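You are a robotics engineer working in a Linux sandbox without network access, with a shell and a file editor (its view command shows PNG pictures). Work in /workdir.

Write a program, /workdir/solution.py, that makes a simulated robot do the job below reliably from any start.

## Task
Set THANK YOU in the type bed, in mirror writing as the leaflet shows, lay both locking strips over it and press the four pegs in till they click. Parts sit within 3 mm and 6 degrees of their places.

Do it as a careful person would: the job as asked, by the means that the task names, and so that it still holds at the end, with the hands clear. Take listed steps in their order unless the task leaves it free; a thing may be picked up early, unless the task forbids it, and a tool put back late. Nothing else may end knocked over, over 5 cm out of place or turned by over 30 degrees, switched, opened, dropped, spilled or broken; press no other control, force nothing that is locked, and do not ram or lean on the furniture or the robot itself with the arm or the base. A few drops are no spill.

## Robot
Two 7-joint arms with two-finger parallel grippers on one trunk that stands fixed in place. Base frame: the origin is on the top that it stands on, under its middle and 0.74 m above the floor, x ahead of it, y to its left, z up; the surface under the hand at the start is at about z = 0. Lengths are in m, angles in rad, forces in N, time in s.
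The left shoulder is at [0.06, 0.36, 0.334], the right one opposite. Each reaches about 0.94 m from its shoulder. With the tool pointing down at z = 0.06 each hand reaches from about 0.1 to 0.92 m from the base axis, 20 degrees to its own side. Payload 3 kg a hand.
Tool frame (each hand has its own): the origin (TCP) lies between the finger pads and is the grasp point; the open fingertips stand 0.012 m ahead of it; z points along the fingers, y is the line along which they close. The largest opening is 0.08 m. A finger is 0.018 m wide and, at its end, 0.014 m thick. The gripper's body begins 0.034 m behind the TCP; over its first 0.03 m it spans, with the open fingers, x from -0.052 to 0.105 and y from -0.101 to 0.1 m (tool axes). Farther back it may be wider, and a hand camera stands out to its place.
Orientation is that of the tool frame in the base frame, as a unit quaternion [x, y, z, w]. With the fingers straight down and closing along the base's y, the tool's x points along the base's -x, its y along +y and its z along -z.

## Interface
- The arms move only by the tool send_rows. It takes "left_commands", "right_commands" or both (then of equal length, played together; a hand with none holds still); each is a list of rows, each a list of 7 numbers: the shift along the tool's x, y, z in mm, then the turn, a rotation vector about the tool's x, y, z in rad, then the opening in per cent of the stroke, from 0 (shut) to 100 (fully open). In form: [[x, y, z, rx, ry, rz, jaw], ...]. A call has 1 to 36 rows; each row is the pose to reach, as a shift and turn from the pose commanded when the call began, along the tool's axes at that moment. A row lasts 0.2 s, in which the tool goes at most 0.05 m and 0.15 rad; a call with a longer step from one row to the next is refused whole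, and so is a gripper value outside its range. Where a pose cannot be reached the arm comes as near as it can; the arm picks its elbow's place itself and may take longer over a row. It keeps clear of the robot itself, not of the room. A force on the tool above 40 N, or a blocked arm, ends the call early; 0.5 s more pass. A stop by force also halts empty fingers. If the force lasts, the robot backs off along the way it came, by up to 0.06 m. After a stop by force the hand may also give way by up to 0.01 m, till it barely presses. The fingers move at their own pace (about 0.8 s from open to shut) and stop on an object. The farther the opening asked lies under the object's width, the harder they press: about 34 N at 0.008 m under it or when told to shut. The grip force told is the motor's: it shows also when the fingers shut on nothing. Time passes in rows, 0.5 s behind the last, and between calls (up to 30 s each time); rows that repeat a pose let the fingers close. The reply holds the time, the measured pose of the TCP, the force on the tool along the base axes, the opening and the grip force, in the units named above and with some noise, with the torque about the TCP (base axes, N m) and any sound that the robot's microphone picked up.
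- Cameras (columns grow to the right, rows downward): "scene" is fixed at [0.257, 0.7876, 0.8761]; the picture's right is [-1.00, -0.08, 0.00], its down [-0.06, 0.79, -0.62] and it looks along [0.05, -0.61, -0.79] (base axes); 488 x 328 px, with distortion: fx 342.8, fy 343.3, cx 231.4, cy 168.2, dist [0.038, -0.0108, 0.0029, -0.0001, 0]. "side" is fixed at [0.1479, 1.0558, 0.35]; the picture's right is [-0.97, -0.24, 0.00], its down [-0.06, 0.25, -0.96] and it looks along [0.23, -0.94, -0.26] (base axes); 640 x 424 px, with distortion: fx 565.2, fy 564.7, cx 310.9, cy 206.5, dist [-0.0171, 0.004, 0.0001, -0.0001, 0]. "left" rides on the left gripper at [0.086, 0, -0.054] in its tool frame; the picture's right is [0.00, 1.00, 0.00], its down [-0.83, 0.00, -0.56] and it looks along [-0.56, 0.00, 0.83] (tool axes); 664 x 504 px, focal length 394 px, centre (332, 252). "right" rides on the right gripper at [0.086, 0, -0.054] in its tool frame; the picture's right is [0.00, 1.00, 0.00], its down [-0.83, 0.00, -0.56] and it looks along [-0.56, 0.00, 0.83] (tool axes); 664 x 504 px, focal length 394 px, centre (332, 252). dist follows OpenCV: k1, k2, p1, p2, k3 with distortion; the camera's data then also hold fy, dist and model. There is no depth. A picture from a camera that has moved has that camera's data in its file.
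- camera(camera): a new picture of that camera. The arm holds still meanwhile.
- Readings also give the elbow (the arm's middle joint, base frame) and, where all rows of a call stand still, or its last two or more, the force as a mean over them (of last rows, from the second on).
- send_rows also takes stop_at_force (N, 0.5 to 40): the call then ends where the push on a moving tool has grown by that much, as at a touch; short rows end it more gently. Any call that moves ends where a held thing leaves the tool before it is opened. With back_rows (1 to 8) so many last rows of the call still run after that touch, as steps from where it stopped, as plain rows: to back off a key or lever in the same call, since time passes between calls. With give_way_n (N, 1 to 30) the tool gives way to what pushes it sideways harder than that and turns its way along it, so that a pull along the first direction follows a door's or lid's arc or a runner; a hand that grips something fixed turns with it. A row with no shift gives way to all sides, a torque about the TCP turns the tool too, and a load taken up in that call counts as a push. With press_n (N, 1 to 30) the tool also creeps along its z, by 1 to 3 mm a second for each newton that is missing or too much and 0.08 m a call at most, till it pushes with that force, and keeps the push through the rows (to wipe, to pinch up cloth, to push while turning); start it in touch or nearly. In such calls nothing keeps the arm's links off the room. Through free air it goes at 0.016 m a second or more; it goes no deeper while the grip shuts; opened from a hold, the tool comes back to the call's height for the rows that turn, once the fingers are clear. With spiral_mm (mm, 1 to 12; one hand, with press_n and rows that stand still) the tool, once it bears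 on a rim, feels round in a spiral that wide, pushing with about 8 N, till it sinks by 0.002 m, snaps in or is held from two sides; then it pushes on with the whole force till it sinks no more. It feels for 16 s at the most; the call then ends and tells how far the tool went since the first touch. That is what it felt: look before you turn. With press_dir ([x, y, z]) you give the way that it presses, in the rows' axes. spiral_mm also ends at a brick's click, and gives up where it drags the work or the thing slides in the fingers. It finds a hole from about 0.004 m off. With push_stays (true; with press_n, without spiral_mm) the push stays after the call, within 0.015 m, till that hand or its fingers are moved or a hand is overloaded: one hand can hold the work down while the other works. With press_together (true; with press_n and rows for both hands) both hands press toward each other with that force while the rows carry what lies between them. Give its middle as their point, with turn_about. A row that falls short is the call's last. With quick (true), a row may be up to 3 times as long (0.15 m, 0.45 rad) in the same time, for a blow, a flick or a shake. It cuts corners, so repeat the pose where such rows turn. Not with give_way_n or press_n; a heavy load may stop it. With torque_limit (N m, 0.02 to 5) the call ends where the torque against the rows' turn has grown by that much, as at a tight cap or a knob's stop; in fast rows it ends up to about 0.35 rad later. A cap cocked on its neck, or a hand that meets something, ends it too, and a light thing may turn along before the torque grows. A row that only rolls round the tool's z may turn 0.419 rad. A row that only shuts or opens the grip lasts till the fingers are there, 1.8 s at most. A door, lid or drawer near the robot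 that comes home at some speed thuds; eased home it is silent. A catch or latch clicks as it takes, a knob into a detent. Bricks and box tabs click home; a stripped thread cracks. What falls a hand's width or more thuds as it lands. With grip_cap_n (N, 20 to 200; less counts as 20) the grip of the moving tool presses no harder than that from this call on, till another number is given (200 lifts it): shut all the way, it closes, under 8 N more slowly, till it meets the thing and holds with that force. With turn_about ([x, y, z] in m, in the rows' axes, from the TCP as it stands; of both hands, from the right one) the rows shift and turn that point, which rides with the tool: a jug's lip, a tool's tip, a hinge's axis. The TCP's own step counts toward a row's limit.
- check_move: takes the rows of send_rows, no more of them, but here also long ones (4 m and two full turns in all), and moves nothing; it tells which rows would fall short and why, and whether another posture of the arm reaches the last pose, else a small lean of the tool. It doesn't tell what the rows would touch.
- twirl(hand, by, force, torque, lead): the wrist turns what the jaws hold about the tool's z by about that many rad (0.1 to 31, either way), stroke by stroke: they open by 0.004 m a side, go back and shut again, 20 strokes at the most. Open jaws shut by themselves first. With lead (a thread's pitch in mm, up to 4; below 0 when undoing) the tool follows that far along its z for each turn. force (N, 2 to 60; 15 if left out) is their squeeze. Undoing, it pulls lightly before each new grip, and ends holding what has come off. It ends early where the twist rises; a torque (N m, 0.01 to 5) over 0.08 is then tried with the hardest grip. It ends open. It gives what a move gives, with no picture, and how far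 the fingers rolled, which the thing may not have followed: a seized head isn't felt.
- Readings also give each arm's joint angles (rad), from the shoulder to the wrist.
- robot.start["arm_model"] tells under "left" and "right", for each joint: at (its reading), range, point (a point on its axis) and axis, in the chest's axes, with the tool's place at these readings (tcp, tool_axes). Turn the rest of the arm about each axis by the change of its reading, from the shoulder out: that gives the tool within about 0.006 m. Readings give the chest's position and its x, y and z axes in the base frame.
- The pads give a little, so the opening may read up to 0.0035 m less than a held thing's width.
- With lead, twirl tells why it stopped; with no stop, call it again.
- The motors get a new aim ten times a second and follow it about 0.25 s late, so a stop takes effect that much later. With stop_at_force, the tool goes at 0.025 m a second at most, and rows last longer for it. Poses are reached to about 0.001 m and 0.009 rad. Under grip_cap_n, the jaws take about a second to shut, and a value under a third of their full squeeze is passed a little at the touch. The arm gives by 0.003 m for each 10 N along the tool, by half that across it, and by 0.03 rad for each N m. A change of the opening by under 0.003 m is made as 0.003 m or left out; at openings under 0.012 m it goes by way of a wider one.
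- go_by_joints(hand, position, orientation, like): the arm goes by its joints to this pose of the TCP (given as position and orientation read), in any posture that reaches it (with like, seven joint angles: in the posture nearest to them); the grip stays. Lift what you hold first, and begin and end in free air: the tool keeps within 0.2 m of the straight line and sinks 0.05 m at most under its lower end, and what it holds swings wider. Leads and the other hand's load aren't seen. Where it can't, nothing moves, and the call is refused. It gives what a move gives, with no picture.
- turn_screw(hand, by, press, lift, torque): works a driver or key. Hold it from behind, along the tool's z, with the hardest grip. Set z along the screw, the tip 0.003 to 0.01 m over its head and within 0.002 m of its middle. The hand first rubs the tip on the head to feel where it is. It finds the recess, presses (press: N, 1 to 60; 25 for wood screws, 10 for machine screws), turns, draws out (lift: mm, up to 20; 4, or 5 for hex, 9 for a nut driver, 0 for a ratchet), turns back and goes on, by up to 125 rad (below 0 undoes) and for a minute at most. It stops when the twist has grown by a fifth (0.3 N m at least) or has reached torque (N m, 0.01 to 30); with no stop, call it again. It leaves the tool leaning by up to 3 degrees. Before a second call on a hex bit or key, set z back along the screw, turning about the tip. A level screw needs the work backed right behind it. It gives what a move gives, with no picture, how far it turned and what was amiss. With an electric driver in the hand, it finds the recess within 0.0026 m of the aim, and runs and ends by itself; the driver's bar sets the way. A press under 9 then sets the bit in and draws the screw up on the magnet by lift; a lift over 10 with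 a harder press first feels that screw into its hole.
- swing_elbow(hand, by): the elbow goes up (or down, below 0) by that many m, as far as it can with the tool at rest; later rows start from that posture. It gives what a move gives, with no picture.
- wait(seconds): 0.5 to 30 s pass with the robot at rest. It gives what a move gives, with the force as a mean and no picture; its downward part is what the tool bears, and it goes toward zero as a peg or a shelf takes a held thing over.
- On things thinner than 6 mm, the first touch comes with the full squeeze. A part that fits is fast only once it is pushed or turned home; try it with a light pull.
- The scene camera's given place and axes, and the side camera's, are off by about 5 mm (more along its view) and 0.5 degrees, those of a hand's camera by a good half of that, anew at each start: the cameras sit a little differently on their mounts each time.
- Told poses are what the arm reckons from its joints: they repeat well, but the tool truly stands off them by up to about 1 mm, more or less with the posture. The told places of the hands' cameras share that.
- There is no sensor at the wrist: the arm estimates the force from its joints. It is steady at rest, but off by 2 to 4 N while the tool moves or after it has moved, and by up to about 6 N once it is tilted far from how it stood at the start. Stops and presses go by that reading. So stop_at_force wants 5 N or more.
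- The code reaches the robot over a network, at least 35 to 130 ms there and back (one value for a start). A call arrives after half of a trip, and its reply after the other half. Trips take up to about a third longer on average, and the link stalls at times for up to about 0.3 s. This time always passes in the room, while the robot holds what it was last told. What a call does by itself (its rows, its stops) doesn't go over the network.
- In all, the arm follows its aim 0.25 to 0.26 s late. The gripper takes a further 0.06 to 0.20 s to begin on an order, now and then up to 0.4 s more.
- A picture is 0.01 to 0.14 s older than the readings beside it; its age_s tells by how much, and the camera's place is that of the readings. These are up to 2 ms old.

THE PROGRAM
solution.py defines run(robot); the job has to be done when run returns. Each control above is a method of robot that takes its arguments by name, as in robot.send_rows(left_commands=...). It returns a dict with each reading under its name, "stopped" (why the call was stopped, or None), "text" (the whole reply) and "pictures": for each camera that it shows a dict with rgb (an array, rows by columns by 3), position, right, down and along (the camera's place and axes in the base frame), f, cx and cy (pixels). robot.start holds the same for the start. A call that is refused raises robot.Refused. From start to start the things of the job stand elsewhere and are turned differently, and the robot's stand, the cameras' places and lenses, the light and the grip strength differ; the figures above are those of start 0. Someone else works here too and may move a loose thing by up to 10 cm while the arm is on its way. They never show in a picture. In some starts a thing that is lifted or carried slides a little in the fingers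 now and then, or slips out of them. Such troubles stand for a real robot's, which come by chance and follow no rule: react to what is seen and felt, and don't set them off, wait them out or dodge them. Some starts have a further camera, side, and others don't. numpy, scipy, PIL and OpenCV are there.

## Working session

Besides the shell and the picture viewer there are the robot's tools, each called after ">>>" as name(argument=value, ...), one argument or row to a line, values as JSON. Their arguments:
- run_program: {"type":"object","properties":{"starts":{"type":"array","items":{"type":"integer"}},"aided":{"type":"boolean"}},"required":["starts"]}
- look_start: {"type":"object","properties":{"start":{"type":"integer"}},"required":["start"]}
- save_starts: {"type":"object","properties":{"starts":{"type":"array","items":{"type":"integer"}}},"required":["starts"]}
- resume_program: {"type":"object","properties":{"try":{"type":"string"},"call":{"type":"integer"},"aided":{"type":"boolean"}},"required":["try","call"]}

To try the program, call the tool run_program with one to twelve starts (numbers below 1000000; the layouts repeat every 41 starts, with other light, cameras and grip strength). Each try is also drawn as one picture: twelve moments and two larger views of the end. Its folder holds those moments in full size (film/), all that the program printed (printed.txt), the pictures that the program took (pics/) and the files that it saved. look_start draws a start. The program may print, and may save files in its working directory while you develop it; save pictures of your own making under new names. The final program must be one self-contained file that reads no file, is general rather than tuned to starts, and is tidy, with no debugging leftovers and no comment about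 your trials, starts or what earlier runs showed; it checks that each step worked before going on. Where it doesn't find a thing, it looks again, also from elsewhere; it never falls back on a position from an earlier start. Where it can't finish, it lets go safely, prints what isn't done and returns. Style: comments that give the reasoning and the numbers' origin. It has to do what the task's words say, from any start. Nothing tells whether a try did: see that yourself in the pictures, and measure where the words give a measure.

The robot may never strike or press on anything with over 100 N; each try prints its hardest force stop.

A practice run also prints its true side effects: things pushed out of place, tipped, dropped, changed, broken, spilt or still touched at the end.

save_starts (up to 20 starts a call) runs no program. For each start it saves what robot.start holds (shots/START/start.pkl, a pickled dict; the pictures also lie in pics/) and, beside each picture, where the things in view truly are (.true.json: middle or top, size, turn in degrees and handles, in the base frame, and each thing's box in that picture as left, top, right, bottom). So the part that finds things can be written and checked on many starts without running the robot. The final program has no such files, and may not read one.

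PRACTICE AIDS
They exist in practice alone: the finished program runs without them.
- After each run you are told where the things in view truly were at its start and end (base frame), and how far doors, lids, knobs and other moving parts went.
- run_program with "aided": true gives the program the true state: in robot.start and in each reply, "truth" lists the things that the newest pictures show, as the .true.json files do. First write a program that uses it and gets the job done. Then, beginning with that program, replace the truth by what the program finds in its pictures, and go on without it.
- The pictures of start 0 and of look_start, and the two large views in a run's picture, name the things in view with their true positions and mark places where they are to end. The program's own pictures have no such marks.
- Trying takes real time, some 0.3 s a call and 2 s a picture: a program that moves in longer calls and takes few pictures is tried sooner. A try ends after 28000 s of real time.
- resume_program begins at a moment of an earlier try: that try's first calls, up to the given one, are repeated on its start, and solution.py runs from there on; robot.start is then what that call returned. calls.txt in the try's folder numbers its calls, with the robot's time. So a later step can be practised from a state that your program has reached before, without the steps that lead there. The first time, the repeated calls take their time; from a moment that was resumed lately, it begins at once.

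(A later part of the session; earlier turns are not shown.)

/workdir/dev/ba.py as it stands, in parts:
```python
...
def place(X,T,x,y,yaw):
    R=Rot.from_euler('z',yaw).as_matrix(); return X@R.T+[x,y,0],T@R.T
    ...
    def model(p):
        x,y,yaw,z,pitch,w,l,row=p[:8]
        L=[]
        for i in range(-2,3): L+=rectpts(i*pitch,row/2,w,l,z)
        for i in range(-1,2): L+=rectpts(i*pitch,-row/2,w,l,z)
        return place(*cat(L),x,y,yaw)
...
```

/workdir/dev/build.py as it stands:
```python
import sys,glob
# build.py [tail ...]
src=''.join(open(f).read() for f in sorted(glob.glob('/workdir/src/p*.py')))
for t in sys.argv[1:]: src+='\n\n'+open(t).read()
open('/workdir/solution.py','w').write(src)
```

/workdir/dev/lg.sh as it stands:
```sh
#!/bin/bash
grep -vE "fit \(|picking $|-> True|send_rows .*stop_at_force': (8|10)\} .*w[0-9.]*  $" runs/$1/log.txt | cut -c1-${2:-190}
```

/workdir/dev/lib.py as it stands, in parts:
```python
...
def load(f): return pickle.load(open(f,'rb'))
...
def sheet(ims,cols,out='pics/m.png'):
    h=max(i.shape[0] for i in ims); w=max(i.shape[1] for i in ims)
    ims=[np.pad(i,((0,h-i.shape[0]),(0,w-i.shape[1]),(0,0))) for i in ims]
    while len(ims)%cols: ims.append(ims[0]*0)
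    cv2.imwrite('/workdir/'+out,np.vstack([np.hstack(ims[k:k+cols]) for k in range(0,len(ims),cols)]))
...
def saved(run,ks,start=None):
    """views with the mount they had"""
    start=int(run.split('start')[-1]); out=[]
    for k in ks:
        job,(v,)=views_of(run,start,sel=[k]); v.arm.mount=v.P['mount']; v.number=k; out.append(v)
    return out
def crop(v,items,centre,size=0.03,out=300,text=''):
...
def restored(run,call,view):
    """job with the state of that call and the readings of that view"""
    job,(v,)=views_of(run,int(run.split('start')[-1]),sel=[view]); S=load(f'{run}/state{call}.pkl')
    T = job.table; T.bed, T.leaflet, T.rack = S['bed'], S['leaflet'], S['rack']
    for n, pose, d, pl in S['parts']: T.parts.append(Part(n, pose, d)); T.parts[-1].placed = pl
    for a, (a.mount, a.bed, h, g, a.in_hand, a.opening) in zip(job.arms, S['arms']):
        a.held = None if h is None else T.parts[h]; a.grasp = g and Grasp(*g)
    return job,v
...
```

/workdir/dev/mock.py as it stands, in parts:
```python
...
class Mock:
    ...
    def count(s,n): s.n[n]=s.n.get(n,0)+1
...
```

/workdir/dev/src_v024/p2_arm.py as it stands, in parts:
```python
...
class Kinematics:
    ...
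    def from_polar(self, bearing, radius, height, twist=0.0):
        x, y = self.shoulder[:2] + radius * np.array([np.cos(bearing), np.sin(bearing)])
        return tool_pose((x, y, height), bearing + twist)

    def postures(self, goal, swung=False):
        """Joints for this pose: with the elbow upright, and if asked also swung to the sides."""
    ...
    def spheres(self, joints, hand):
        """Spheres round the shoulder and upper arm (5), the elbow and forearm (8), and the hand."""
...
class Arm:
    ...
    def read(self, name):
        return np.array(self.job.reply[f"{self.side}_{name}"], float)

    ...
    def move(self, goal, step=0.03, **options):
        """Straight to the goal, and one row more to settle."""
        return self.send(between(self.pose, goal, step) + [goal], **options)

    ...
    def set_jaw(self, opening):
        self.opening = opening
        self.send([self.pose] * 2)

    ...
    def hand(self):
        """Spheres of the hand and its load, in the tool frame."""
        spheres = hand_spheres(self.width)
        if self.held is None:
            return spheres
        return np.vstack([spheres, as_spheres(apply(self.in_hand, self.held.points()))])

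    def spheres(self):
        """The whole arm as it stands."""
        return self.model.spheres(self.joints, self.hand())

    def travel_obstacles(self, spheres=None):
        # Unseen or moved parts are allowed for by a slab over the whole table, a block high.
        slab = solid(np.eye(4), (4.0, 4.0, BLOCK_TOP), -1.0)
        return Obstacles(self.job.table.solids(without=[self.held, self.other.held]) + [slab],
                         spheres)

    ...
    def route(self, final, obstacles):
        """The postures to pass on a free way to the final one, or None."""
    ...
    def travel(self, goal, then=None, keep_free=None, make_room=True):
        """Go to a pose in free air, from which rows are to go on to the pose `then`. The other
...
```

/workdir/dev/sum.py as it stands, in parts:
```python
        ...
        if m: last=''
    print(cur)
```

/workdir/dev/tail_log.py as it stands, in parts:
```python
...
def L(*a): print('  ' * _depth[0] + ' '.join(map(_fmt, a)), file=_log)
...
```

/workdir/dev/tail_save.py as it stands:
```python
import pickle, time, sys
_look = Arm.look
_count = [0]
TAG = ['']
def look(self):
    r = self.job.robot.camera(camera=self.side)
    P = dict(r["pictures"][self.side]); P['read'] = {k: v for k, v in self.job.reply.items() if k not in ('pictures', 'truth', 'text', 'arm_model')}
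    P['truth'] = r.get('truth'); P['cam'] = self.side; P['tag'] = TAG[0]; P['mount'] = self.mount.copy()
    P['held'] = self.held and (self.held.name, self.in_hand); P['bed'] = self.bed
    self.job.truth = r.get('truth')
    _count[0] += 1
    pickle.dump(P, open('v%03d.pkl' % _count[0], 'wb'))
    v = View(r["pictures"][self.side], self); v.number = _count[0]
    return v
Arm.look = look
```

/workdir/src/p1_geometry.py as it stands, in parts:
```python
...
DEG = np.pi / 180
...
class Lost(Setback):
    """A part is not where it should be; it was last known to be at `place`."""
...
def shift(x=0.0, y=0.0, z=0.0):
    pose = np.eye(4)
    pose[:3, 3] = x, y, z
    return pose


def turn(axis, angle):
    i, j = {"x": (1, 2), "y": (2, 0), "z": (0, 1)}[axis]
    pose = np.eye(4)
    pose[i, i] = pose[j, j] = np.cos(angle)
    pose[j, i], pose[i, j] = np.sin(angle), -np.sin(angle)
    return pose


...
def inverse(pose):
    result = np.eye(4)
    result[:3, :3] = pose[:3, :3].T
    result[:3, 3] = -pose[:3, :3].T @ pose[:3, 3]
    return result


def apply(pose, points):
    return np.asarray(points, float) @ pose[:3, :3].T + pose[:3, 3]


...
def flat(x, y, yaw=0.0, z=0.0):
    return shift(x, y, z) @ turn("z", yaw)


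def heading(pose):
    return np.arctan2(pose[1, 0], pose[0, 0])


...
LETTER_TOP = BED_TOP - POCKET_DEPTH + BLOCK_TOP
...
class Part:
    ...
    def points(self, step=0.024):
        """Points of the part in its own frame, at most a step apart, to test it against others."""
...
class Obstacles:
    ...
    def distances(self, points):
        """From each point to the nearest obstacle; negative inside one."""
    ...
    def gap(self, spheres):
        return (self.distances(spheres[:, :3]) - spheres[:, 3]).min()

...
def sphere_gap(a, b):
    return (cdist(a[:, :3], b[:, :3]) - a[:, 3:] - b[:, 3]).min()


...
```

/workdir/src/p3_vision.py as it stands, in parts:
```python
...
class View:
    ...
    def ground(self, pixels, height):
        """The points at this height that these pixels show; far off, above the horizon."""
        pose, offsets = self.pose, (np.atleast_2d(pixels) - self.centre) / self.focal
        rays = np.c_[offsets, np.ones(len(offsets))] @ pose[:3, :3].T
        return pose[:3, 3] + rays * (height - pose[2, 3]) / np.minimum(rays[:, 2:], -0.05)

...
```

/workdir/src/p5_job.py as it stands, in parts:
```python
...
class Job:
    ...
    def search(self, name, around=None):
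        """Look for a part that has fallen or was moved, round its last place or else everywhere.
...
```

```bash
cd /workdir && cat > dev/tail_drop.py <<'E'
_set_part = Job.set_part
_dropped = []
_P = {"block": 0.3, "strip": 0.5, "peg": 0.8}
def set_part(self, arm, place):
    if not hasattr(self, 'rnd'): self.rnd = np.random.default_rng(int(self.robot.start['left_position'][0] * 1e5) + 1)
    part = arm.held; key = tuple(place[:2, 3].round(3)) + (part.kind,)
    if key not in _dropped:
        _dropped.append(key)
        if self.rnd.random() < _P[part.kind]:
            high = LETTER_TOP + 0.018 - apply(place, part.points())[:, 2].min()
            xy = self.rnd.uniform(-1, 1, 2) * ([0.09, 0.05] if part.kind != 'peg' else [0.08, 0.025]) * (0.4 if part.kind == 'strip' else 1)
            pose = flat(*xy, self.rnd.uniform(-0.7, 0.7), high) @ shift(*-place[:2, 3]) @ place
            tool = arm.bed @ pose @ inverse(arm.in_hand) @ turn('y', self.rnd.uniform(-0.4, 0.4) * (part.kind != 'strip'))
            arm.travel(tool)
            L('INJECT', part.name, xy * 1000)
            arm.held = None; arm.set_jaw(arm.width + 0.012); arm.move(shift(z=0.04) @ arm.pose); arm.set_jaw(0.0)
            raise Lost(part, arm.pose[:3, 3] + [*self.rnd.uniform(-0.04, 0.04, 2), 0], 'DROPPED')
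    return _set_part(self, arm, place)
Job.set_part = set_part
E
python dev/build.py dev/tail_save.py dev/tail_log.py dev/tail_drop.py && python -c "import solution"
```

```text
(no output)
```

>>> run_program(
  starts=[10,39],
  aided=true,
)

```text
start 10: the program ran to its end; ended at 6732 s after 2967 calls; force stops 0; side effects: none; picture: runs/026_start10/film.png
truly, at the start (base frame, m): letter t block middle [0.147, 0.163, 0.019], turned 133.0 degrees; letter h block middle [0.164, 0.028, 0.019], turned -15.0 degrees; letter a block middle [0.405, 0.236, 0.019], turned -23.0 degrees; letter n block middle [0.14, -0.169, 0.019], turned -79.0 degrees; letter k block middle [0.328, 0.319, 0.019], turned 179.0 degrees; long locking strip middle [0.301, 0.519, 0.004], turned -5.0 degrees; letter y block middle [0.302, -0.029, 0.019], turned 105.0 degrees; letter o block middle [0.156, 0.083, 0.019], turned 160.0 degrees; letter u block middle [0.428, 0.028, 0.019], turned 71.0 degrees; short locking strip middle [0.419, 0.17, 0.004], turned -2.0 degrees; locking peg middle [0.358, -0.204, 0.009], turned 25.0 degrees; locking peg middle [0.337, -0.086, 0.009], turned -166.0 degrees; locking peg middle [0.447, 0.079, 0.009], turned 20.0 degrees; locking peg middle [0.089, 0.013, 0.009], turned 43.0 degrees; leaflet middle [0.614, 0.15, 0.133], turned -90.0 degrees; letter e block middle [0.235, 0.46, 0.019], turned -75.0 degrees
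truly, at the end (base frame, m): letter t block middle [0.289, 0.09, 0.031], turned -90.0 degrees; letter h block middle [0.289, 0.12, 0.031], turned -90.0 degrees; letter a block middle [0.289, 0.15, 0.031], turned -90.0 degrees; letter n block middle [0.289, 0.18, 0.031], turned 90.0 degrees; letter k block middle [0.289, 0.21, 0.031], turned -90.0 degrees; long locking strip middle [0.301, 0.519, 0.004], turned -5.0 degrees; letter y block middle [0.231, 0.12, 0.031], turned -90.0 degrees; letter o block middle [0.231, 0.15, 0.031], turned 90.0 degrees; letter u block middle [0.138, 0.19, 0.011], turned 90.0 degrees; short locking strip middle [0.419, 0.17, 0.004], turned -2.0 degrees; locking peg middle [0.358, -0.204, 0.009], turned 25.0 degrees; locking peg middle [0.337, -0.086, 0.009], turned -166.0 degrees; locking peg middle [0.447, 0.079, 0.009], turned 20.0 degrees; locking peg middle [0.089, 0.013, 0.009], turned 43.0 degrees; letter e block middle [0.235, 0.46, 0.019], turned -75.0 degrees
Not done (block U is not in its place: it is nowhere to be seen). Still to be set: block U, the long strip, the short strip, a peg, a peg, a peg, a peg.

start 39: the program ran to its end; ended at 3903 s after 2267 calls; force stops 0; side effects: none; picture: runs/026_start39/film.png
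truly, at the start (base frame, m): letter t block middle [0.527, 0.254, 0.019], turned 12.0 degrees; letter h block middle [0.353, -0.197, 0.019], turned -152.0 degrees; letter a block middle [0.201, 0.205, 0.019], turned 160.0 degrees; letter n block middle [0.527, 0.2, 0.019], turned 133.0 degrees; letter k block middle [0.132, 0.245, 0.019], turned 118.0 degrees; long locking strip middle [0.461, 0.512, 0.004], turned 68.0 degrees; letter y block middle [0.094, 0.133, 0.019], turned 119.0 degrees; letter o block middle [0.182, 0.306, 0.019], turned 158.0 degrees; letter u block middle [0.51, 0.117, 0.019], turned -167.0 degrees; short locking strip middle [0.43, 0.277, 0.004], turned 120.0 degrees; locking peg middle [0.366, -0.12, 0.009], turned -117.0 degrees; locking peg middle [0.31, -0.106, 0.009], turned 48.0 degrees; locking peg middle [0.159, -0.066, 0.009], turned 112.0 degrees; locking peg middle [0.405, 0.113, 0.009], turned -160.0 degrees; leaflet middle [0.664, 0.2, 0.133], turned -90.0 degrees; letter e block middle [0.285, 0.51, 0.019], turned -75.0 degrees
truly, at the end (base frame, m): letter t block middle [0.339, 0.14, 0.031], turned -90.0 degrees; letter h block middle [0.339, 0.17, 0.031], turned -90.0 degrees; letter a block middle [0.339, 0.2, 0.031], turned -90.0 degrees; letter n block middle [0.339, 0.23, 0.031], turned -90.0 degrees; letter k block middle [0.339, 0.26, 0.031], turned -90.0 degrees; long locking strip middle [0.339, 0.2, 0.03], turned -90.0 degrees; letter y block middle [0.281, 0.17, 0.031], turned -90.0 degrees; letter o block middle [0.281, 0.2, 0.031], turned 90.0 degrees; letter u block middle [0.281, 0.23, 0.031], turned -90.0 degrees; short locking strip middle [0.281, 0.2, 0.03], turned 90.0 degrees; locking peg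 middle [0.281, 0.26, 0.034], turned 75.0 degrees; locking peg middle [0.339, 0.11, 0.034], turned 15.0 degrees; locking peg middle [0.281, 0.14, 0.034], turned -165.0 degrees; locking peg middle [0.339, 0.29, 0.034], turned 30.0 degrees; letter e block middle [0.285, 0.51, 0.019], turned -75.0 degrees
Done: THANK YOU is set, both strips lie over it and all four pegs clicked.
```

```bash
cd /workdir; python - <<'E'
s=open('dev/sum.py').read()
s=s.replace("    print(cur)","    cur=re.sub(r'(EXAMINE#\\d+)[oRx]*( cpu\\d+)?(?:[oRx]* EXAMINE#\\d+[oRx]*(?: cpu\\d+)?){2,}',lambda m:f'{m[1]}..x{m[0].count(\"EXAMINE\")}',cur).replace('the commanded pose is now the','').replace('the force on the tool','F')\n    print(cur)")
open('dev/sum.py','w').write(s)
E
python dev/sum.py 026
```

```text
== 026_start10 ['2959', '6731.9'] Not done (block U is not in its place: it is nowhere to be seen). Still to be set: block U, the long strip, the short strip, a peg, a peg, a peg, a peg.
 SURVEY#21Rooo |T#72 r~ r |H#117o l@ |A#146 l SEARCH#163 EXAMINE#165o rlo l@ |N#224 l~ r@ |K#275 r@ |Y#303 r SEARCH#321oo EXAMINE#354 lsk~ lsk~ lsk~ lsk
   {#443 t681.4 send_rows left {} [406.7 240.1  87.4] F [-0.3  0.4  0.4] w0.0  the held thing left the tool; }
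   [Lost block Y slipped out of the left hand] SEARCH#444 EXAMINE#449o rloo l~
   [Lost block Y is no longer where it was] SEARCH#503 EXAMINE#508 r |O#539 r@ |U#566 r SEARCH#585 EXAMINE#590..x4 SEARCH#674 EXAMINE#676..x8 cpu12 EXAMINE#826 llo False
   [Lost block U was missed] SEARCH#850 EXAMINE#852..x18 SEARCH#1058 EXAMINE#1060..x4 rsk~ rsk~ rsk~ rsk~ rsk~ rsk~ rsk~ rsk~ rsk~ rsk~ EMPTY_HANDS#1314
   [Setback block U is not in its place: block U was missed] INSPECT#1314 |U#1358 SEARCH#1358 EXAMINE#1361..x8 cpu19 EXAMINE#1507 cpu25 cpu8 cpu10 EXAMINE#1521 cpu19 cpu13 cpu10 rlo False
   [Lost block U was missed] SEARCH#1547 cpu21 cpu9 cpu11 cpu14 cpu12 cpu10 cpu44 SEARCH#1570 cpu949 EXAMINE#1573 EXAMINE#1573
   [Unreachable no hand gets to block U] EMPTY_HANDS#1573
   [Setback block U is not in its place: no hand gets to block U] INSPECT#1573 cpu1258 cpu53 cpu169 cpu24 cpu16 cpu523 cpu460 cpu447 cpu104 cpu16 |U#1623 SEARCH#1623 EXAMINE#1625..x9 cpu22 cpu419 EXAMINE#1793 llo False
   [Lost block U was missed] SEARCH#1817 EXAMINE#1819..x19 SEARCH#2037 EXAMINE#2039..x9 cpu226 EXAMINE#2193 cpu548 cpu34 cpu407 cpu307 cpu345 cpu179 cpu304 cpu96 cpu681oo cpu192o cpu247 cpu204 cpu268 cpu221R EXAMINE#2264R lsk False
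   [Lost block U was missed] SEARCH#2294 SEARCH#2336 EXAMINE#2340..x8 cpu398 EXAMINE#2488 EXAMINE#2488 cpu577 cpu12oooo cpu35 cpu26R EXAMINE#2562..x4 cpu13o EXAMINE#2663..x3 cpu28 EXAMINE#2723..x4 cpu14R EXAMINE#2828 cpu583 cpu27 EXAMINE#2837 EXAMINE#2853oo cpu10o cpu76 EXAMINE#2904..x5 EMPTY_HANDS#2960
   [Setback block U is not in its place: it is nowhere to be seen] INSPECT#2960
== 026_start39 ['2262', '3902.5'] Done: THANK YOU is set, both strips lie over it and all four pegs clicked.
 SURVEY#20RR |T#63 l |H#88 r@ |A#113 r@ |N#141 l~R r SEARCH#189 EXAMINE#194..x4 llo False
   [Lost block N was missed] SEARCH#261 EXAMINE#266..x6 SEARCH#352 EXAMINE#354..x6 rsk False
   [Lost block N was missed] SEARCH#431 EXAMINE#435 rlo l~ r |K#511 r~ r |Y#562 r~ r SEARCH#599 EXAMINE#607 EXAMINE#618 llo False
   [Lost block Y was missed] SEARCH#641 EXAMINE#648..x5 llo False
   [Lost block Y was missed] SEARCH#721 EXAMINE#727..x4 lsk False
   [Lost block Y was missed] SEARCH#788o EXAMINE#795 EXAMINE#806 lup False
   [Lost block Y was missed] SEARCH#831 EXAMINE#838 EXAMINE#848o rlo False
   [Lost block Y was missed] SEARCH#877o EXAMINE#886..x4 lsk False
   [Lost block Y was missed] SEARCH#956 EXAMINE#962..x4 llo False
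   [Lost block Y was missed] SEARCH#1027 EXAMINE#1032..x4 lsk False
   [Lost block Y was missed] SEARCH#1090o EXAMINE#1097 EXAMINE#1108 llo False
   [Lost block Y was missed] SEARCH#1134 EXAMINE#1139..x3 llo False
   [Lost block Y was missed] EMPTY_HANDS#1187
   [Setback block Y is not in its place: block Y was missed] |O#1187 l~o r@ |U#1235 r@ INSPECT#1262o |Y#1317 SEARCH#1317 EXAMINE#1319..x10 lsk False
   [Lost block Y was missed] SEARCH#1486 EXAMINE#1493 llo False
   [Lost block Y was missed] SEARCH#1516 EXAMINE#1520o lsk False
   [Lost block Y was missed] SEARCH#1544o EXAMINE#1548..x5 SEARCH#1620 EXAMINE#1623..x5 lloo r~ r INSPECT#1753 |long#1758 loR SEARCH#1779 EXAMINE#1781 r |short#1816 lo INSPECT#1844 |peg#1846 lloo r SEARCH#1876 EXAMINE#1880o rbo lup~ lloo r 'snap' |peg#1969o lloo r SEARCH#2006 EXAMINE#2011 rsk~ rlo l@ PRESS#2082 'snap' |peg#2087 lloo r 'snap' |peg#2127 lloo r SEARCH#2164 EXAMINE#2169 lsk~ cpu10 lup
   {#2215 t3826.3 send_rows left {} [422.5 172.3  53.9] F [ 2.  -1.3 -2.2] w0.0  the held thing left the tool; }
   [Lost a peg slipped out of the left hand] SEARCH#2216 EXAMINE#2218 lloo r 'snap' INSPECT#2260
```

```bash
cd /workdir && cat > /tmp/a.py <<'E'
exec(open('dev/lib.py').read())
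import re
ims=[]
for run in ['runs/026_start10','runs/026_start39']:
    seen=[]
    for l in open(run+'/log.txt'):
        m=re.search(r'search_pose \((\d+),.*?\) (\w) \[.*?\] Fit\(<\[(.*?)\] \[(.*?)\]> ([\d.]+) (\d+)',l)
        if m and float(m[5])>0.5 and int(m[6])>20:
            k=int(m[1]); P=load(f'{run}/v{k+1:03d}.pkl')
            t=[t for t in P['truth'] or [] if t['name']==f'letter {m[2].lower()} block']
            print(run[-2:],k,m[2],m[3],'|',m[4],m[5],m[6],'truth',t and (t[0]['centre'],t[0]['yaw']))
print(t[0] if t else P['truth'][0])
E
python /tmp/a.py
```

```text
10 33 A 167.9 164.3  14.2 |  26.2  -0.9 -95.8 0.98 63 truth ([0.151, 0.156, 0.011], -153.0)
10 63 Y 420.7 187.8  27.5 |  10.3 -44.8 -99.6 0.65 121 truth ([0.404, 0.183, 0.021], -73.0)
10 77 Y 360.6 210.7  20.7 | -126.2  -80.2  179.8 0.71 55 truth ([0.347, 0.22, 0.013], 48.0)
10 187 U 154.4 836.5  87.9 | 16.4 50.6 78.7 0.60 181 truth ([0.152, 0.206, 0.011], 156.0)
10 311 U 168.9 197.8  18.3 | -20.   20.7 -97.5 0.94 49 truth ([0.152, 0.206, 0.011], 156.0)
10 405 U 459.3 172.3  24.9 |   82.    62.2 -174.7 0.63 224 truth ([0.138, 0.19, 0.011], 90.0)
10 508 U 152.8 837.3  90.3 | 17.2 70.  77.6 0.76 122 truth ([0.138, 0.19, 0.011], 90.0)
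10 699 U  219.7 -130.7   55.8 |  92.8 -23.4 134.6 0.60 222 truth ([0.138, 0.19, 0.011], 90.0)
39 53 N 481.1 270.6  26.8 | -151.9    3.2  124.2 0.88 66 truth ([0.284, 0.167, 0.031], 122.0)
39 120 N 298.4 158.2  44.1 | 112.6  29.6 136.4 0.81 96 truth ([0.284, 0.167, 0.031], 122.0)
39 127 N 297.8 155.9  42.  |  -50.    -8.6 -122.8 0.74 81 truth ([0.285, 0.167, 0.032], 119.0)
39 151 Y 431.4 283.8  31.6 |   33.8  -60.3 -173.7 0.58 53 truth ([0.338, 0.021, 0.013], -138.0)
39 188 Y 414.5 318.8  28.4 | 109.8  12.6 125.9 0.64 63 truth ([0.338, 0.021, 0.013], -138.0)
39 214 Y 441.8 247.3  35.  | 100.9  34.2 118.  0.62 56 truth ([0.338, 0.021, 0.013], -138.0)
39 223 Y 443.5 251.2  38.6 | 137.6 -25.5 121.1 0.65 67 truth ([0.338, 0.021, 0.013], -138.0)
39 237 Y 443.9 248.   36.3 |   37.    54.1 -179.7 0.59 52 truth ([0.338, 0.021, 0.013], -138.0)
39 267 Y 453.8 299.8  32.5 | -112.3  -46.2  125.2 0.51 90 truth ([0.338, 0.021, 0.013], -138.0)
39 298 Y 440.5 245.2  34.5 | 111.6  -3.1 116.9 0.55 63 truth ([0.338, 0.021, 0.013], -138.0)
39 312 Y 440.4 246.7  36.4 |  91.7  38.2 123.7 0.59 53 truth ([0.338, 0.021, 0.013], -138.0)
39 331 Y 439.4 239.8  30.1 |    6.    54.6 -163.1 0.61 50 truth ([0.338, 0.021, 0.013], -138.0)
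39 350 Y 409.7 231.1  27.7 |  29.5  -1.2 115.6 0.76 110 truth ([0.338, 0.021, 0.013], -138.0)
39 440 Y 433.9 265.5  24.9 | 106.1  21.1 121.6 0.61 131 truth ([0.338, 0.021, 0.013], -138.0)
39 454 Y 409.6 229.7  26.4 |  34.4  -7.  117.1 0.84 49 truth ([0.338, 0.021, 0.013], -138.0)
39 462 Y 444.  250.7  36.1 | 144.6 -33.5 118.8 0.53 66 truth ([0.338, 0.021, 0.013], -138.0)
39 528 Y 326.9  34.7  18.5 |  37.3 -83.8 176.3 1.00 56 truth ([0.338, 0.021, 0.013], -138.0)
{'name': 'letter y block', 'centre': [0.338, 0.021, 0.013], 'size': [0.024, 0.028, 0.037], 'yaw': -138.0, 'tilt': 96, 'foot_top_z': [-0.002, 0.029]}
```

```bash
cd /workdir && cat > /tmp/a.py <<'E'
exec(open('dev/lib.py').read())
def sp(run,first):
    f=glob.glob(f'{run}/search{first}_*.pkl')[0]; return load(f)
ims=[]
for run,k in [('runs/026_start39',53),('runs/026_start39',151),('runs/026_start39',120),('runs/026_start10',311),('runs/026_start10',187)]:
    ks,name,spot,bed,leaf,parts=sp(run,k); vs=saved(run,ks)
    pt=vs[0].ground(spot,0.02)[0]
    row=[crop(v,[],pt,0.06,210,f'{v.number} {name}') for v in vs][:6]
    ims+=row+[row[0]*0]*(6-len(row))
sheet(ims,6)
E
python /tmp/a.py
```

```text
(no output)
```

View /workdir/pics/m.png

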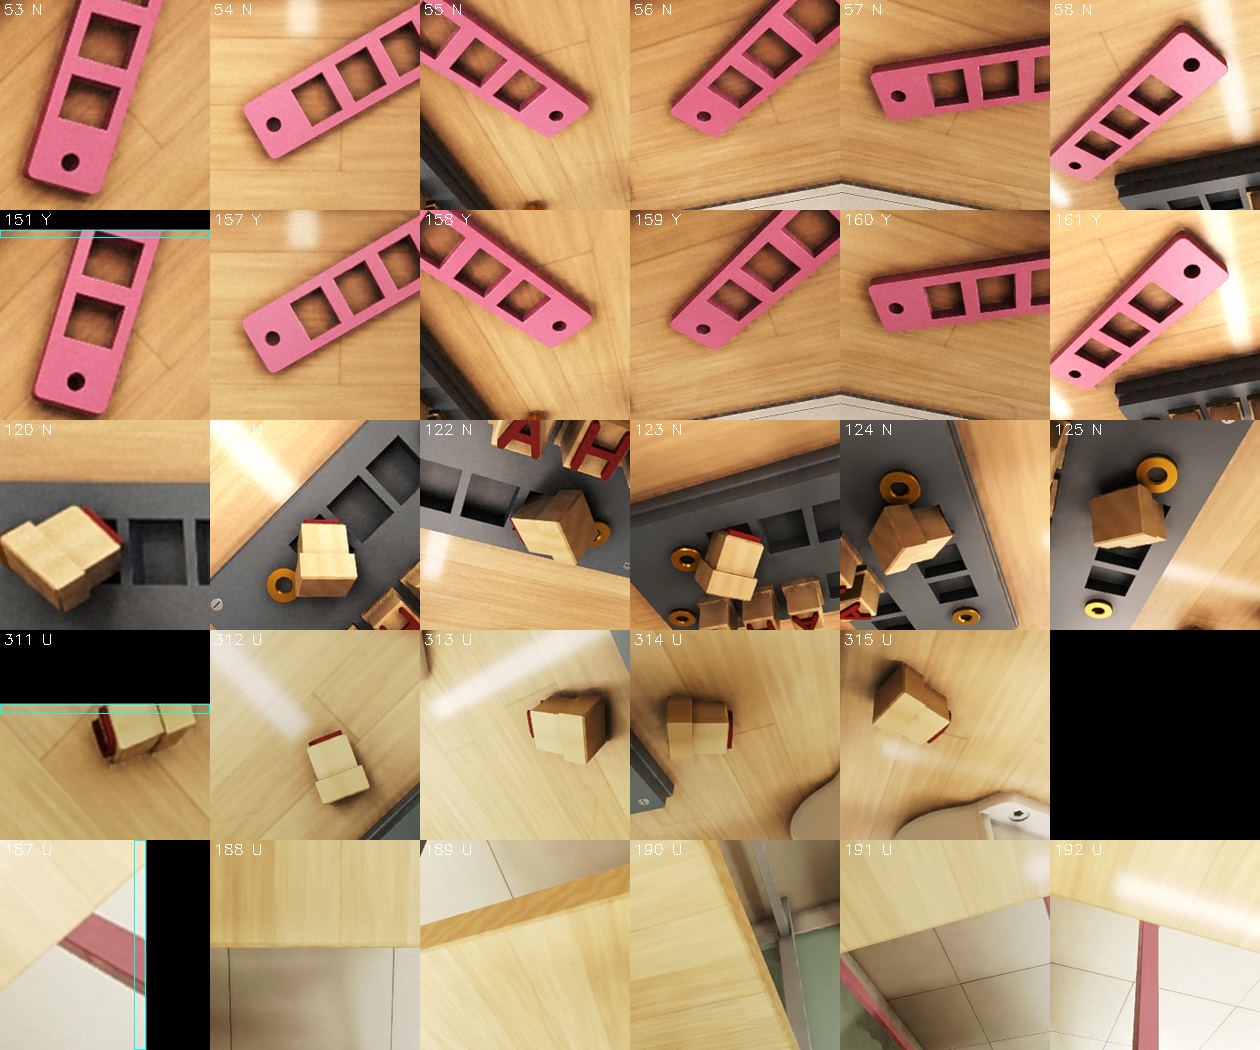

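```bash
cd /workdir && dev/lg.sh 026_start10 150 | awk '/#1507 examine/,/#1574/' | grep -v "best best" | uniq -c | awk '{$1=$1};1' | awk '!s[$0]++' | head -60; awk '$1>=1500 && $1<=1580' runs/026_start10/joints.txt | tail -22
```

```text
1 #1507 examine U view405 [ 70. 272.6]
1 #1507 park left array
1 #1508 CPU 25
1 #1512 CPU 8
1 #1515 CPU 10
1 search_pose (405, 406, 407, 408, 409) U [ 70. 272.6] None 1.4s
1 #1521 examine U view405 [103.3 276.9]
1 #1522 CPU 19
1 #1525 CPU 13
1 #1528 CPU 10
1 search_pose (405, 411, 412, 413, 414) U [103.3 276.9] Fit(<[459.3 172.3 24.9] [ 82. 62.2 -174.7]> 0.63 224) 1.5s
1 -> <[459.3 172.3 24.9] [ 82. 62.2 -174.7]>
1 -> U<[459.3 172.3 24.9] [ 82. 62.2 -174.7]>
1 #1533 pick U<[459.3 172.3 24.9] [ 82. 62.2 -174.7]> <[-30. -29. 12.] [-0. 0. 0.]>
1 -> (right, Grasp(lower w24 <[0. 5. 5.] [-90. 0. 90.]>)) 0.0s
1 #1538 measure view416 U<[459.3 172.3 24.9] [ 82. 62.2 -174.7]>
1 #1544 grip right U<[459.3 172.3 24.9] [ 82. 62.2 -174.7]> Grasp(lower w24 <[0. 5. 5.] [-90. 0. 90.]>) <[ 5.4 -0.5 4.3] [128. -89.7 38.2
1 -> False
1 !! Lost block U was missed
1 #1547 search U [0.5 0.2 0. ]
1 #1548 CPU 21
1 #1551 CPU 9
1 #1554 CPU 11
1 #1557 CPU 14
1 #1559 CPU 12
1 #1561 CPU 10
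1 #1563 CPU 44
1 #1570 search U
1 #1571 CPU 949
1 #1573 examine U view427 [644.8 362.1]
1 search_pose (427) U [644.8 362.1] Fit(<[589.2 697.4 84.5] [ 15.1 60.1 -108.4]> 0.23 81) 0.5s
1 #1573 examine U view427 [395.9 9.1]
1 search_pose (427) U [395.9 9.1] Fit(<[158.2 852. 74.6] [ 104. 5.7 -132.2]> 0.62 34) 0.5s
1 -> <[158.2 852. 74.6] [ 104. 5.7 -132.2]>
1 -> U<[158.2 852. 74.6] [ 104. 5.7 -132.2]>
1 #1573 pick U<[158.2 852. 74.6] [ 104. 5.7 -132.2]> <[-30. -29. 12.] [-0. 0. 0.]>
1 -> (left, Grasp(lower w28 <[ 5. -0. 5.] [-180. 0. 90.]>)) 0.0s
1 -> (left, Grasp(upper w24 <[ 7.9 0. 22.7] [ -0. 0. -48.]>)) 0.0s
1 -> (left, Grasp(upper w24 <[ 7.7 0. 22.2] [ -0. 0. -41.]>)) 0.0s
1 -> (left, Grasp(upper w24 <[ 7.9 0. 23.5] [ -0. 0. -60.]>)) 0.0s
1 -> (left, Grasp(upper w24 <[ 6.8 0. 21.7] [ -0. 0. -30.]>)) 0.0s
1 -> (left, Grasp(skew w30 <[6.8 0.3 2.7] [ 3.5 4.5 -47.9]>)) 0.1s
1 -> (left, Grasp(skew w25 <[10. 10.2 1. ] [ 88.5 -47.7 -6.8]>)) 0.1s
1 -> (left, Grasp(skew w34 <[5.5 0.6 1.3] [ 13.6 -6.6 -47.7]>)) 0.1s
1 -> (left, Grasp(skew w33 <[7.6 0.4 3.6] [ -6.8 15.5 -46.1]>)) 0.1s
1 -> (left, Grasp(skew w27 <[11.1 2.5 1.1] [110.8 -47.3 9.8]>)) 0.2s
1 -> (left, Grasp(skew w30 <[10.4 0.9 -0. ] [ 67.6 -44. -21.9]>)) 0.1s
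1 -> (left, Grasp(skew w27 <[11.1 2.5 1.1] [-69.2 47.3 -9.8]>)) 0.1s
1 -> (left, Grasp(skew w38 <[6. 1. 2.] [ 24.1 -17.5 -45.5]>)) 0.1s
1 -> (left, Grasp(skew w30 <[6.8 0.3 2.7] [-176.5 -4.5 47.9]>)) 0.2s
1 -> (left, Grasp(skew w31 <[11.3 1.7 1.1] [-48.8 42.9 -24.3]>)) 0.2s
1 -> (left, Grasp(skew w34 <[10.2 0.6 -0.2] [ 50.1 -37. -33.3]>)) 0.2s
1 -> (left, Grasp(skew w40 <[6.4 1.3 2.5] [ 35.9 -27.9 -40.9]>)) 0.2s
1 -> (left, Grasp(skew w31 <[11.3 1.7 1.1] [131.2 -42.9 24.3]>)) 0.2s
1 -> (left, Grasp(skew w38 <[ 8.6 -0.1 4.7] [-18.4 26. -42. ]>)) 0.2s
1 -> (left, Grasp(skew w33 <[7.6 0.4 3.6] [173.2 -15.5 46.1]>)) 0.2s
1 -> (left, Grasp(skew w33 <[11.4 1.1 1.2] [-32. 35.4 -35. ]>)) 0.2s
1 -> (left, Grasp(skew w33 <[11.4 1.1 1.2] [148. -35.4 35. ]>)) 0.2s
1 -> (left, Grasp(skew w34 <[5.5 0.6 1.3] [-166.4 6.6 47.7]>)) 0.2s
1 -> (left, Grasp(skew w38 <[ 8.6 -0.1 4.7] [161.6 -26. 42. ]>)) 0.3s
1534 right dq 0.62 d 0.04 took 1.8 qerr 0.03 [0.94, 0.53, 0.02, 1.97, -0.24, 0.57, -1.33]
1535 right dq 0.60 d 0.04 took 1.6 qerr 0.02 [1.02, 0.64, 0.0, 1.89, -0.87, 0.59, -1.35]
1548 right dq 0.15 d 0.07 took 1.1 qerr 0.01 [1.0, 0.48, 0.08, 1.96, -0.82, 0.69, -1.37]
1549 right dq 2.12 d 0.11 took 3.7 qerr 0.01 [0.82, 0.82, 0.0, 1.12, 0.34, 1.54, 0.75]
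1551 right dq 2.69 d 0.08 took 4.6 qerr 0.05 [0.82, 0.5, -0.01, 1.52, 0.14, 1.17, -1.93]
1552 right dq 0.15 d 0.07 took 1.2 qerr 0.06 [0.83, 0.56, 0.0, 1.6, 0.15, 1.02, -1.94]
1554 right dq 0.26 d 0.08 took 1.4 qerr 0.04 [0.8, 0.39, 0.0, 1.74, -0.15, 0.97, -1.81]
1555 right dq 0.08 d 0.04 took 1.0 qerr 0.04 [0.8, 0.44, 0.0, 1.77, -0.16, 0.89, -1.8]
1557 right dq 0.33 d 0.18 took 1.5 qerr 0.04 [0.99, 0.6, 0.0, 1.53, 0.15, 1.03, -1.78]
1559 right dq 3.57 d 0.06 took 5.8 qerr 0.03 [1.13, 0.51, 0.0, 1.68, -0.16, 0.97, 1.81]
1561 right dq 0.37 d 0.13 took 1.5 qerr 0.02 [0.97, 0.28, 0.0, 2.05, -0.18, 0.82, 1.69]
1563 right dq 0.49 d 0.19 took -11.6 qerr 0.02 [1.14, 0.57, 0.0, 1.56, 0.15, 1.0, 1.65]
1565 right dq 1.75 d 0.17 took 4.1 qerr 0.04 [0.97, 0.23, 0.0, 2.17, 0.02, 0.61, -0.09]
1567 right dq 0.33 d 0.12 took 1.7 qerr 0.01 [0.83, -0.01, 0.0, 2.49, 0.06, 0.53, -0.26]
1569 right dq 0.80 d 0.22 took 2.4 qerr 0.02 [0.94, 0.52, 0.0, 1.7, 0.02, 0.78, -0.12]
1571 right dq 0.70 d 0.16 took -917.3 qerr 0.03 [1.07, 0.69, 0.01, 1.5, 0.7, 0.7, 0.36]
1572 right dq 0.67 d 0.13 took 1.8 qerr 0.01 [1.23, 0.86, 0.0, 1.3, 1.39, 0.61, 0.83]
1574 right dq 0.66 d 0.32 took -1226.0 qerr 0.00 [1.3, 0.63, -0.19, 1.01, 1.0, 0.93, 1.48]
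1575 right dq 1.20 d 0.40 took 2.5 qerr 0.02 [1.11, 0.54, 0.0, 1.57, 0.15, 1.49, 0.28]
1577 right dq 3.00 d 0.26 took -18.4 qerr 0.08 [1.21, 0.92, 0.0, 0.92, 0.13, 1.0, -2.71]
1579 right dq 1.44 d 0.18 took 2.9 qerr 0.02 [1.09, 0.48, 0.04, 1.53, 0.08, 1.21, -1.25]
1580 right dq 1.44 d 0.24 took 2.8 qerr 0.01 [1.01, 0.04, 0.0, 2.14, 0.11, 1.43, 0.19]
```

```bash
cd /workdir && awk '$1>=1400 && $1<=1640 && $2=="left"' runs/026_start10/joints.txt | tail -12; cat > /tmp/a.py <<'E'
exec(open('dev/lib.py').read())
run='runs/026_start10'
job,v=restored(run,1573,427)
L,R=job.arms
print(L.joints,L.pose[:3,3],R.joints)
ob=L.travel_obstacles(); S=L.spheres(); d=ob.distances(S[:,:3])-S[:,3]; print(np.argsort(d)[:8],np.sort(d)[:8]); print('gap',L.model.gap(ob,L.joints,L.hand()),'self',sphere_gap(S[13:],S[:5]))
print(L.model.low,L.model.high)
for b in (35,0,70):
  for final in L.model.postures(L.model.from_polar(b*DEG,0.33,0.42)):
    t=time.time(); print(final,L.route(final,ob),time.time()-t)
print(job.table.leaflet[:3,3],np.degrees(heading(job.table.leaflet)))
E
timeout 300 python /tmp/a.py
```

```text
1618 left dq 0.81 d 0.36 took 2.5 qerr 0.06 [0.66, -0.14, 0.09, 2.32, 0.01, 1.49, 0.26]
1619 left dq 0.88 d 0.29 took 2.1 qerr 0.00 [-0.16, -0.39, 0.05, 2.58, 0.01, 1.5, 0.47]
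1620 left dq 0.82 d 0.21 took 2.2 qerr 0.02 [-0.97, -0.64, 0.0, 2.84, 0.01, 1.52, 0.68]
1624 left dq 0.77 d 0.22 took 2.0 qerr 0.05 [-1.67, -0.31, 0.0, 2.52, -0.05, 1.41, -0.08]
1626 left dq 1.08 d 0.41 took 2.8 qerr 0.03 [-1.1, 0.75, 0.0, 1.44, -0.15, 1.42, -0.26]
1628 left dq 2.83 d 0.03 took 4.7 qerr 0.01 [-1.19, 0.57, 0.0, 1.73, 0.01, 1.1, -3.1]
1630 left dq 1.16 d 0.05 took 2.6 qerr 0.02 [-1.29, 0.38, 0.0, 2.1, 0.39, 0.72, -1.93]
1632 left dq 2.04 d 0.05 took 3.7 qerr 0.02 [-1.18, 0.24, 0.0, 2.43, -0.06, 0.22, 0.11]
1634 left dq 1.10 d 0.02 took 2.4 qerr 0.06 [-1.14, 0.27, 0.0, 2.33, -0.47, 0.4, 1.19]
1636 left dq 1.19 d 0.27 took 2.6 qerr 0.03 [-1.61, 0.64, 0.0, 1.62, -0.02, 1.36, -0.03]
1638 left dq 3.37 d 0.02 took 5.5 qerr 0.01 [-1.58, 0.45, 0.0, 1.94, -0.1, 1.0, -3.42]
1640 left dq 1.13 d 0.05 took 2.5 qerr 0.02 [-1.74, 0.35, 0.0, 2.12, 0.31, 0.82, -2.3]
[ 2.299 -0.204  0.126  2.435 -0.295  1.29  -0.586] [-0.192  0.07   0.272] [ 1.232  0.86  -0.003  1.304  1.401  0.611  0.82 ]
[ 0  1  2  3 12 81 11  4] [-0.1   -0.1   -0.091 -0.012  0.019  0.057  0.06   0.067]
gap 0.01864002466348938 self 0.2527627628360845
[-2.762 -1.628 -2.762  0.75  -2.762 -0.476 -3.568] [2.762 1.628 2.762 3.007 2.762 3.024 1.997]
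[-0.611 -0.735  0.     2.51  -0.     1.366 -0.   ] None 4.55481481552124
[-0.    -0.735  0.     2.51  -0.     1.366 -0.   ] None 4.566141843795776
[-1.222 -0.735  0.     2.51  -0.     1.366 -0.   ] None 5.274022340774536
[0.517 0.15  0.   ] -89.97985628909038
```

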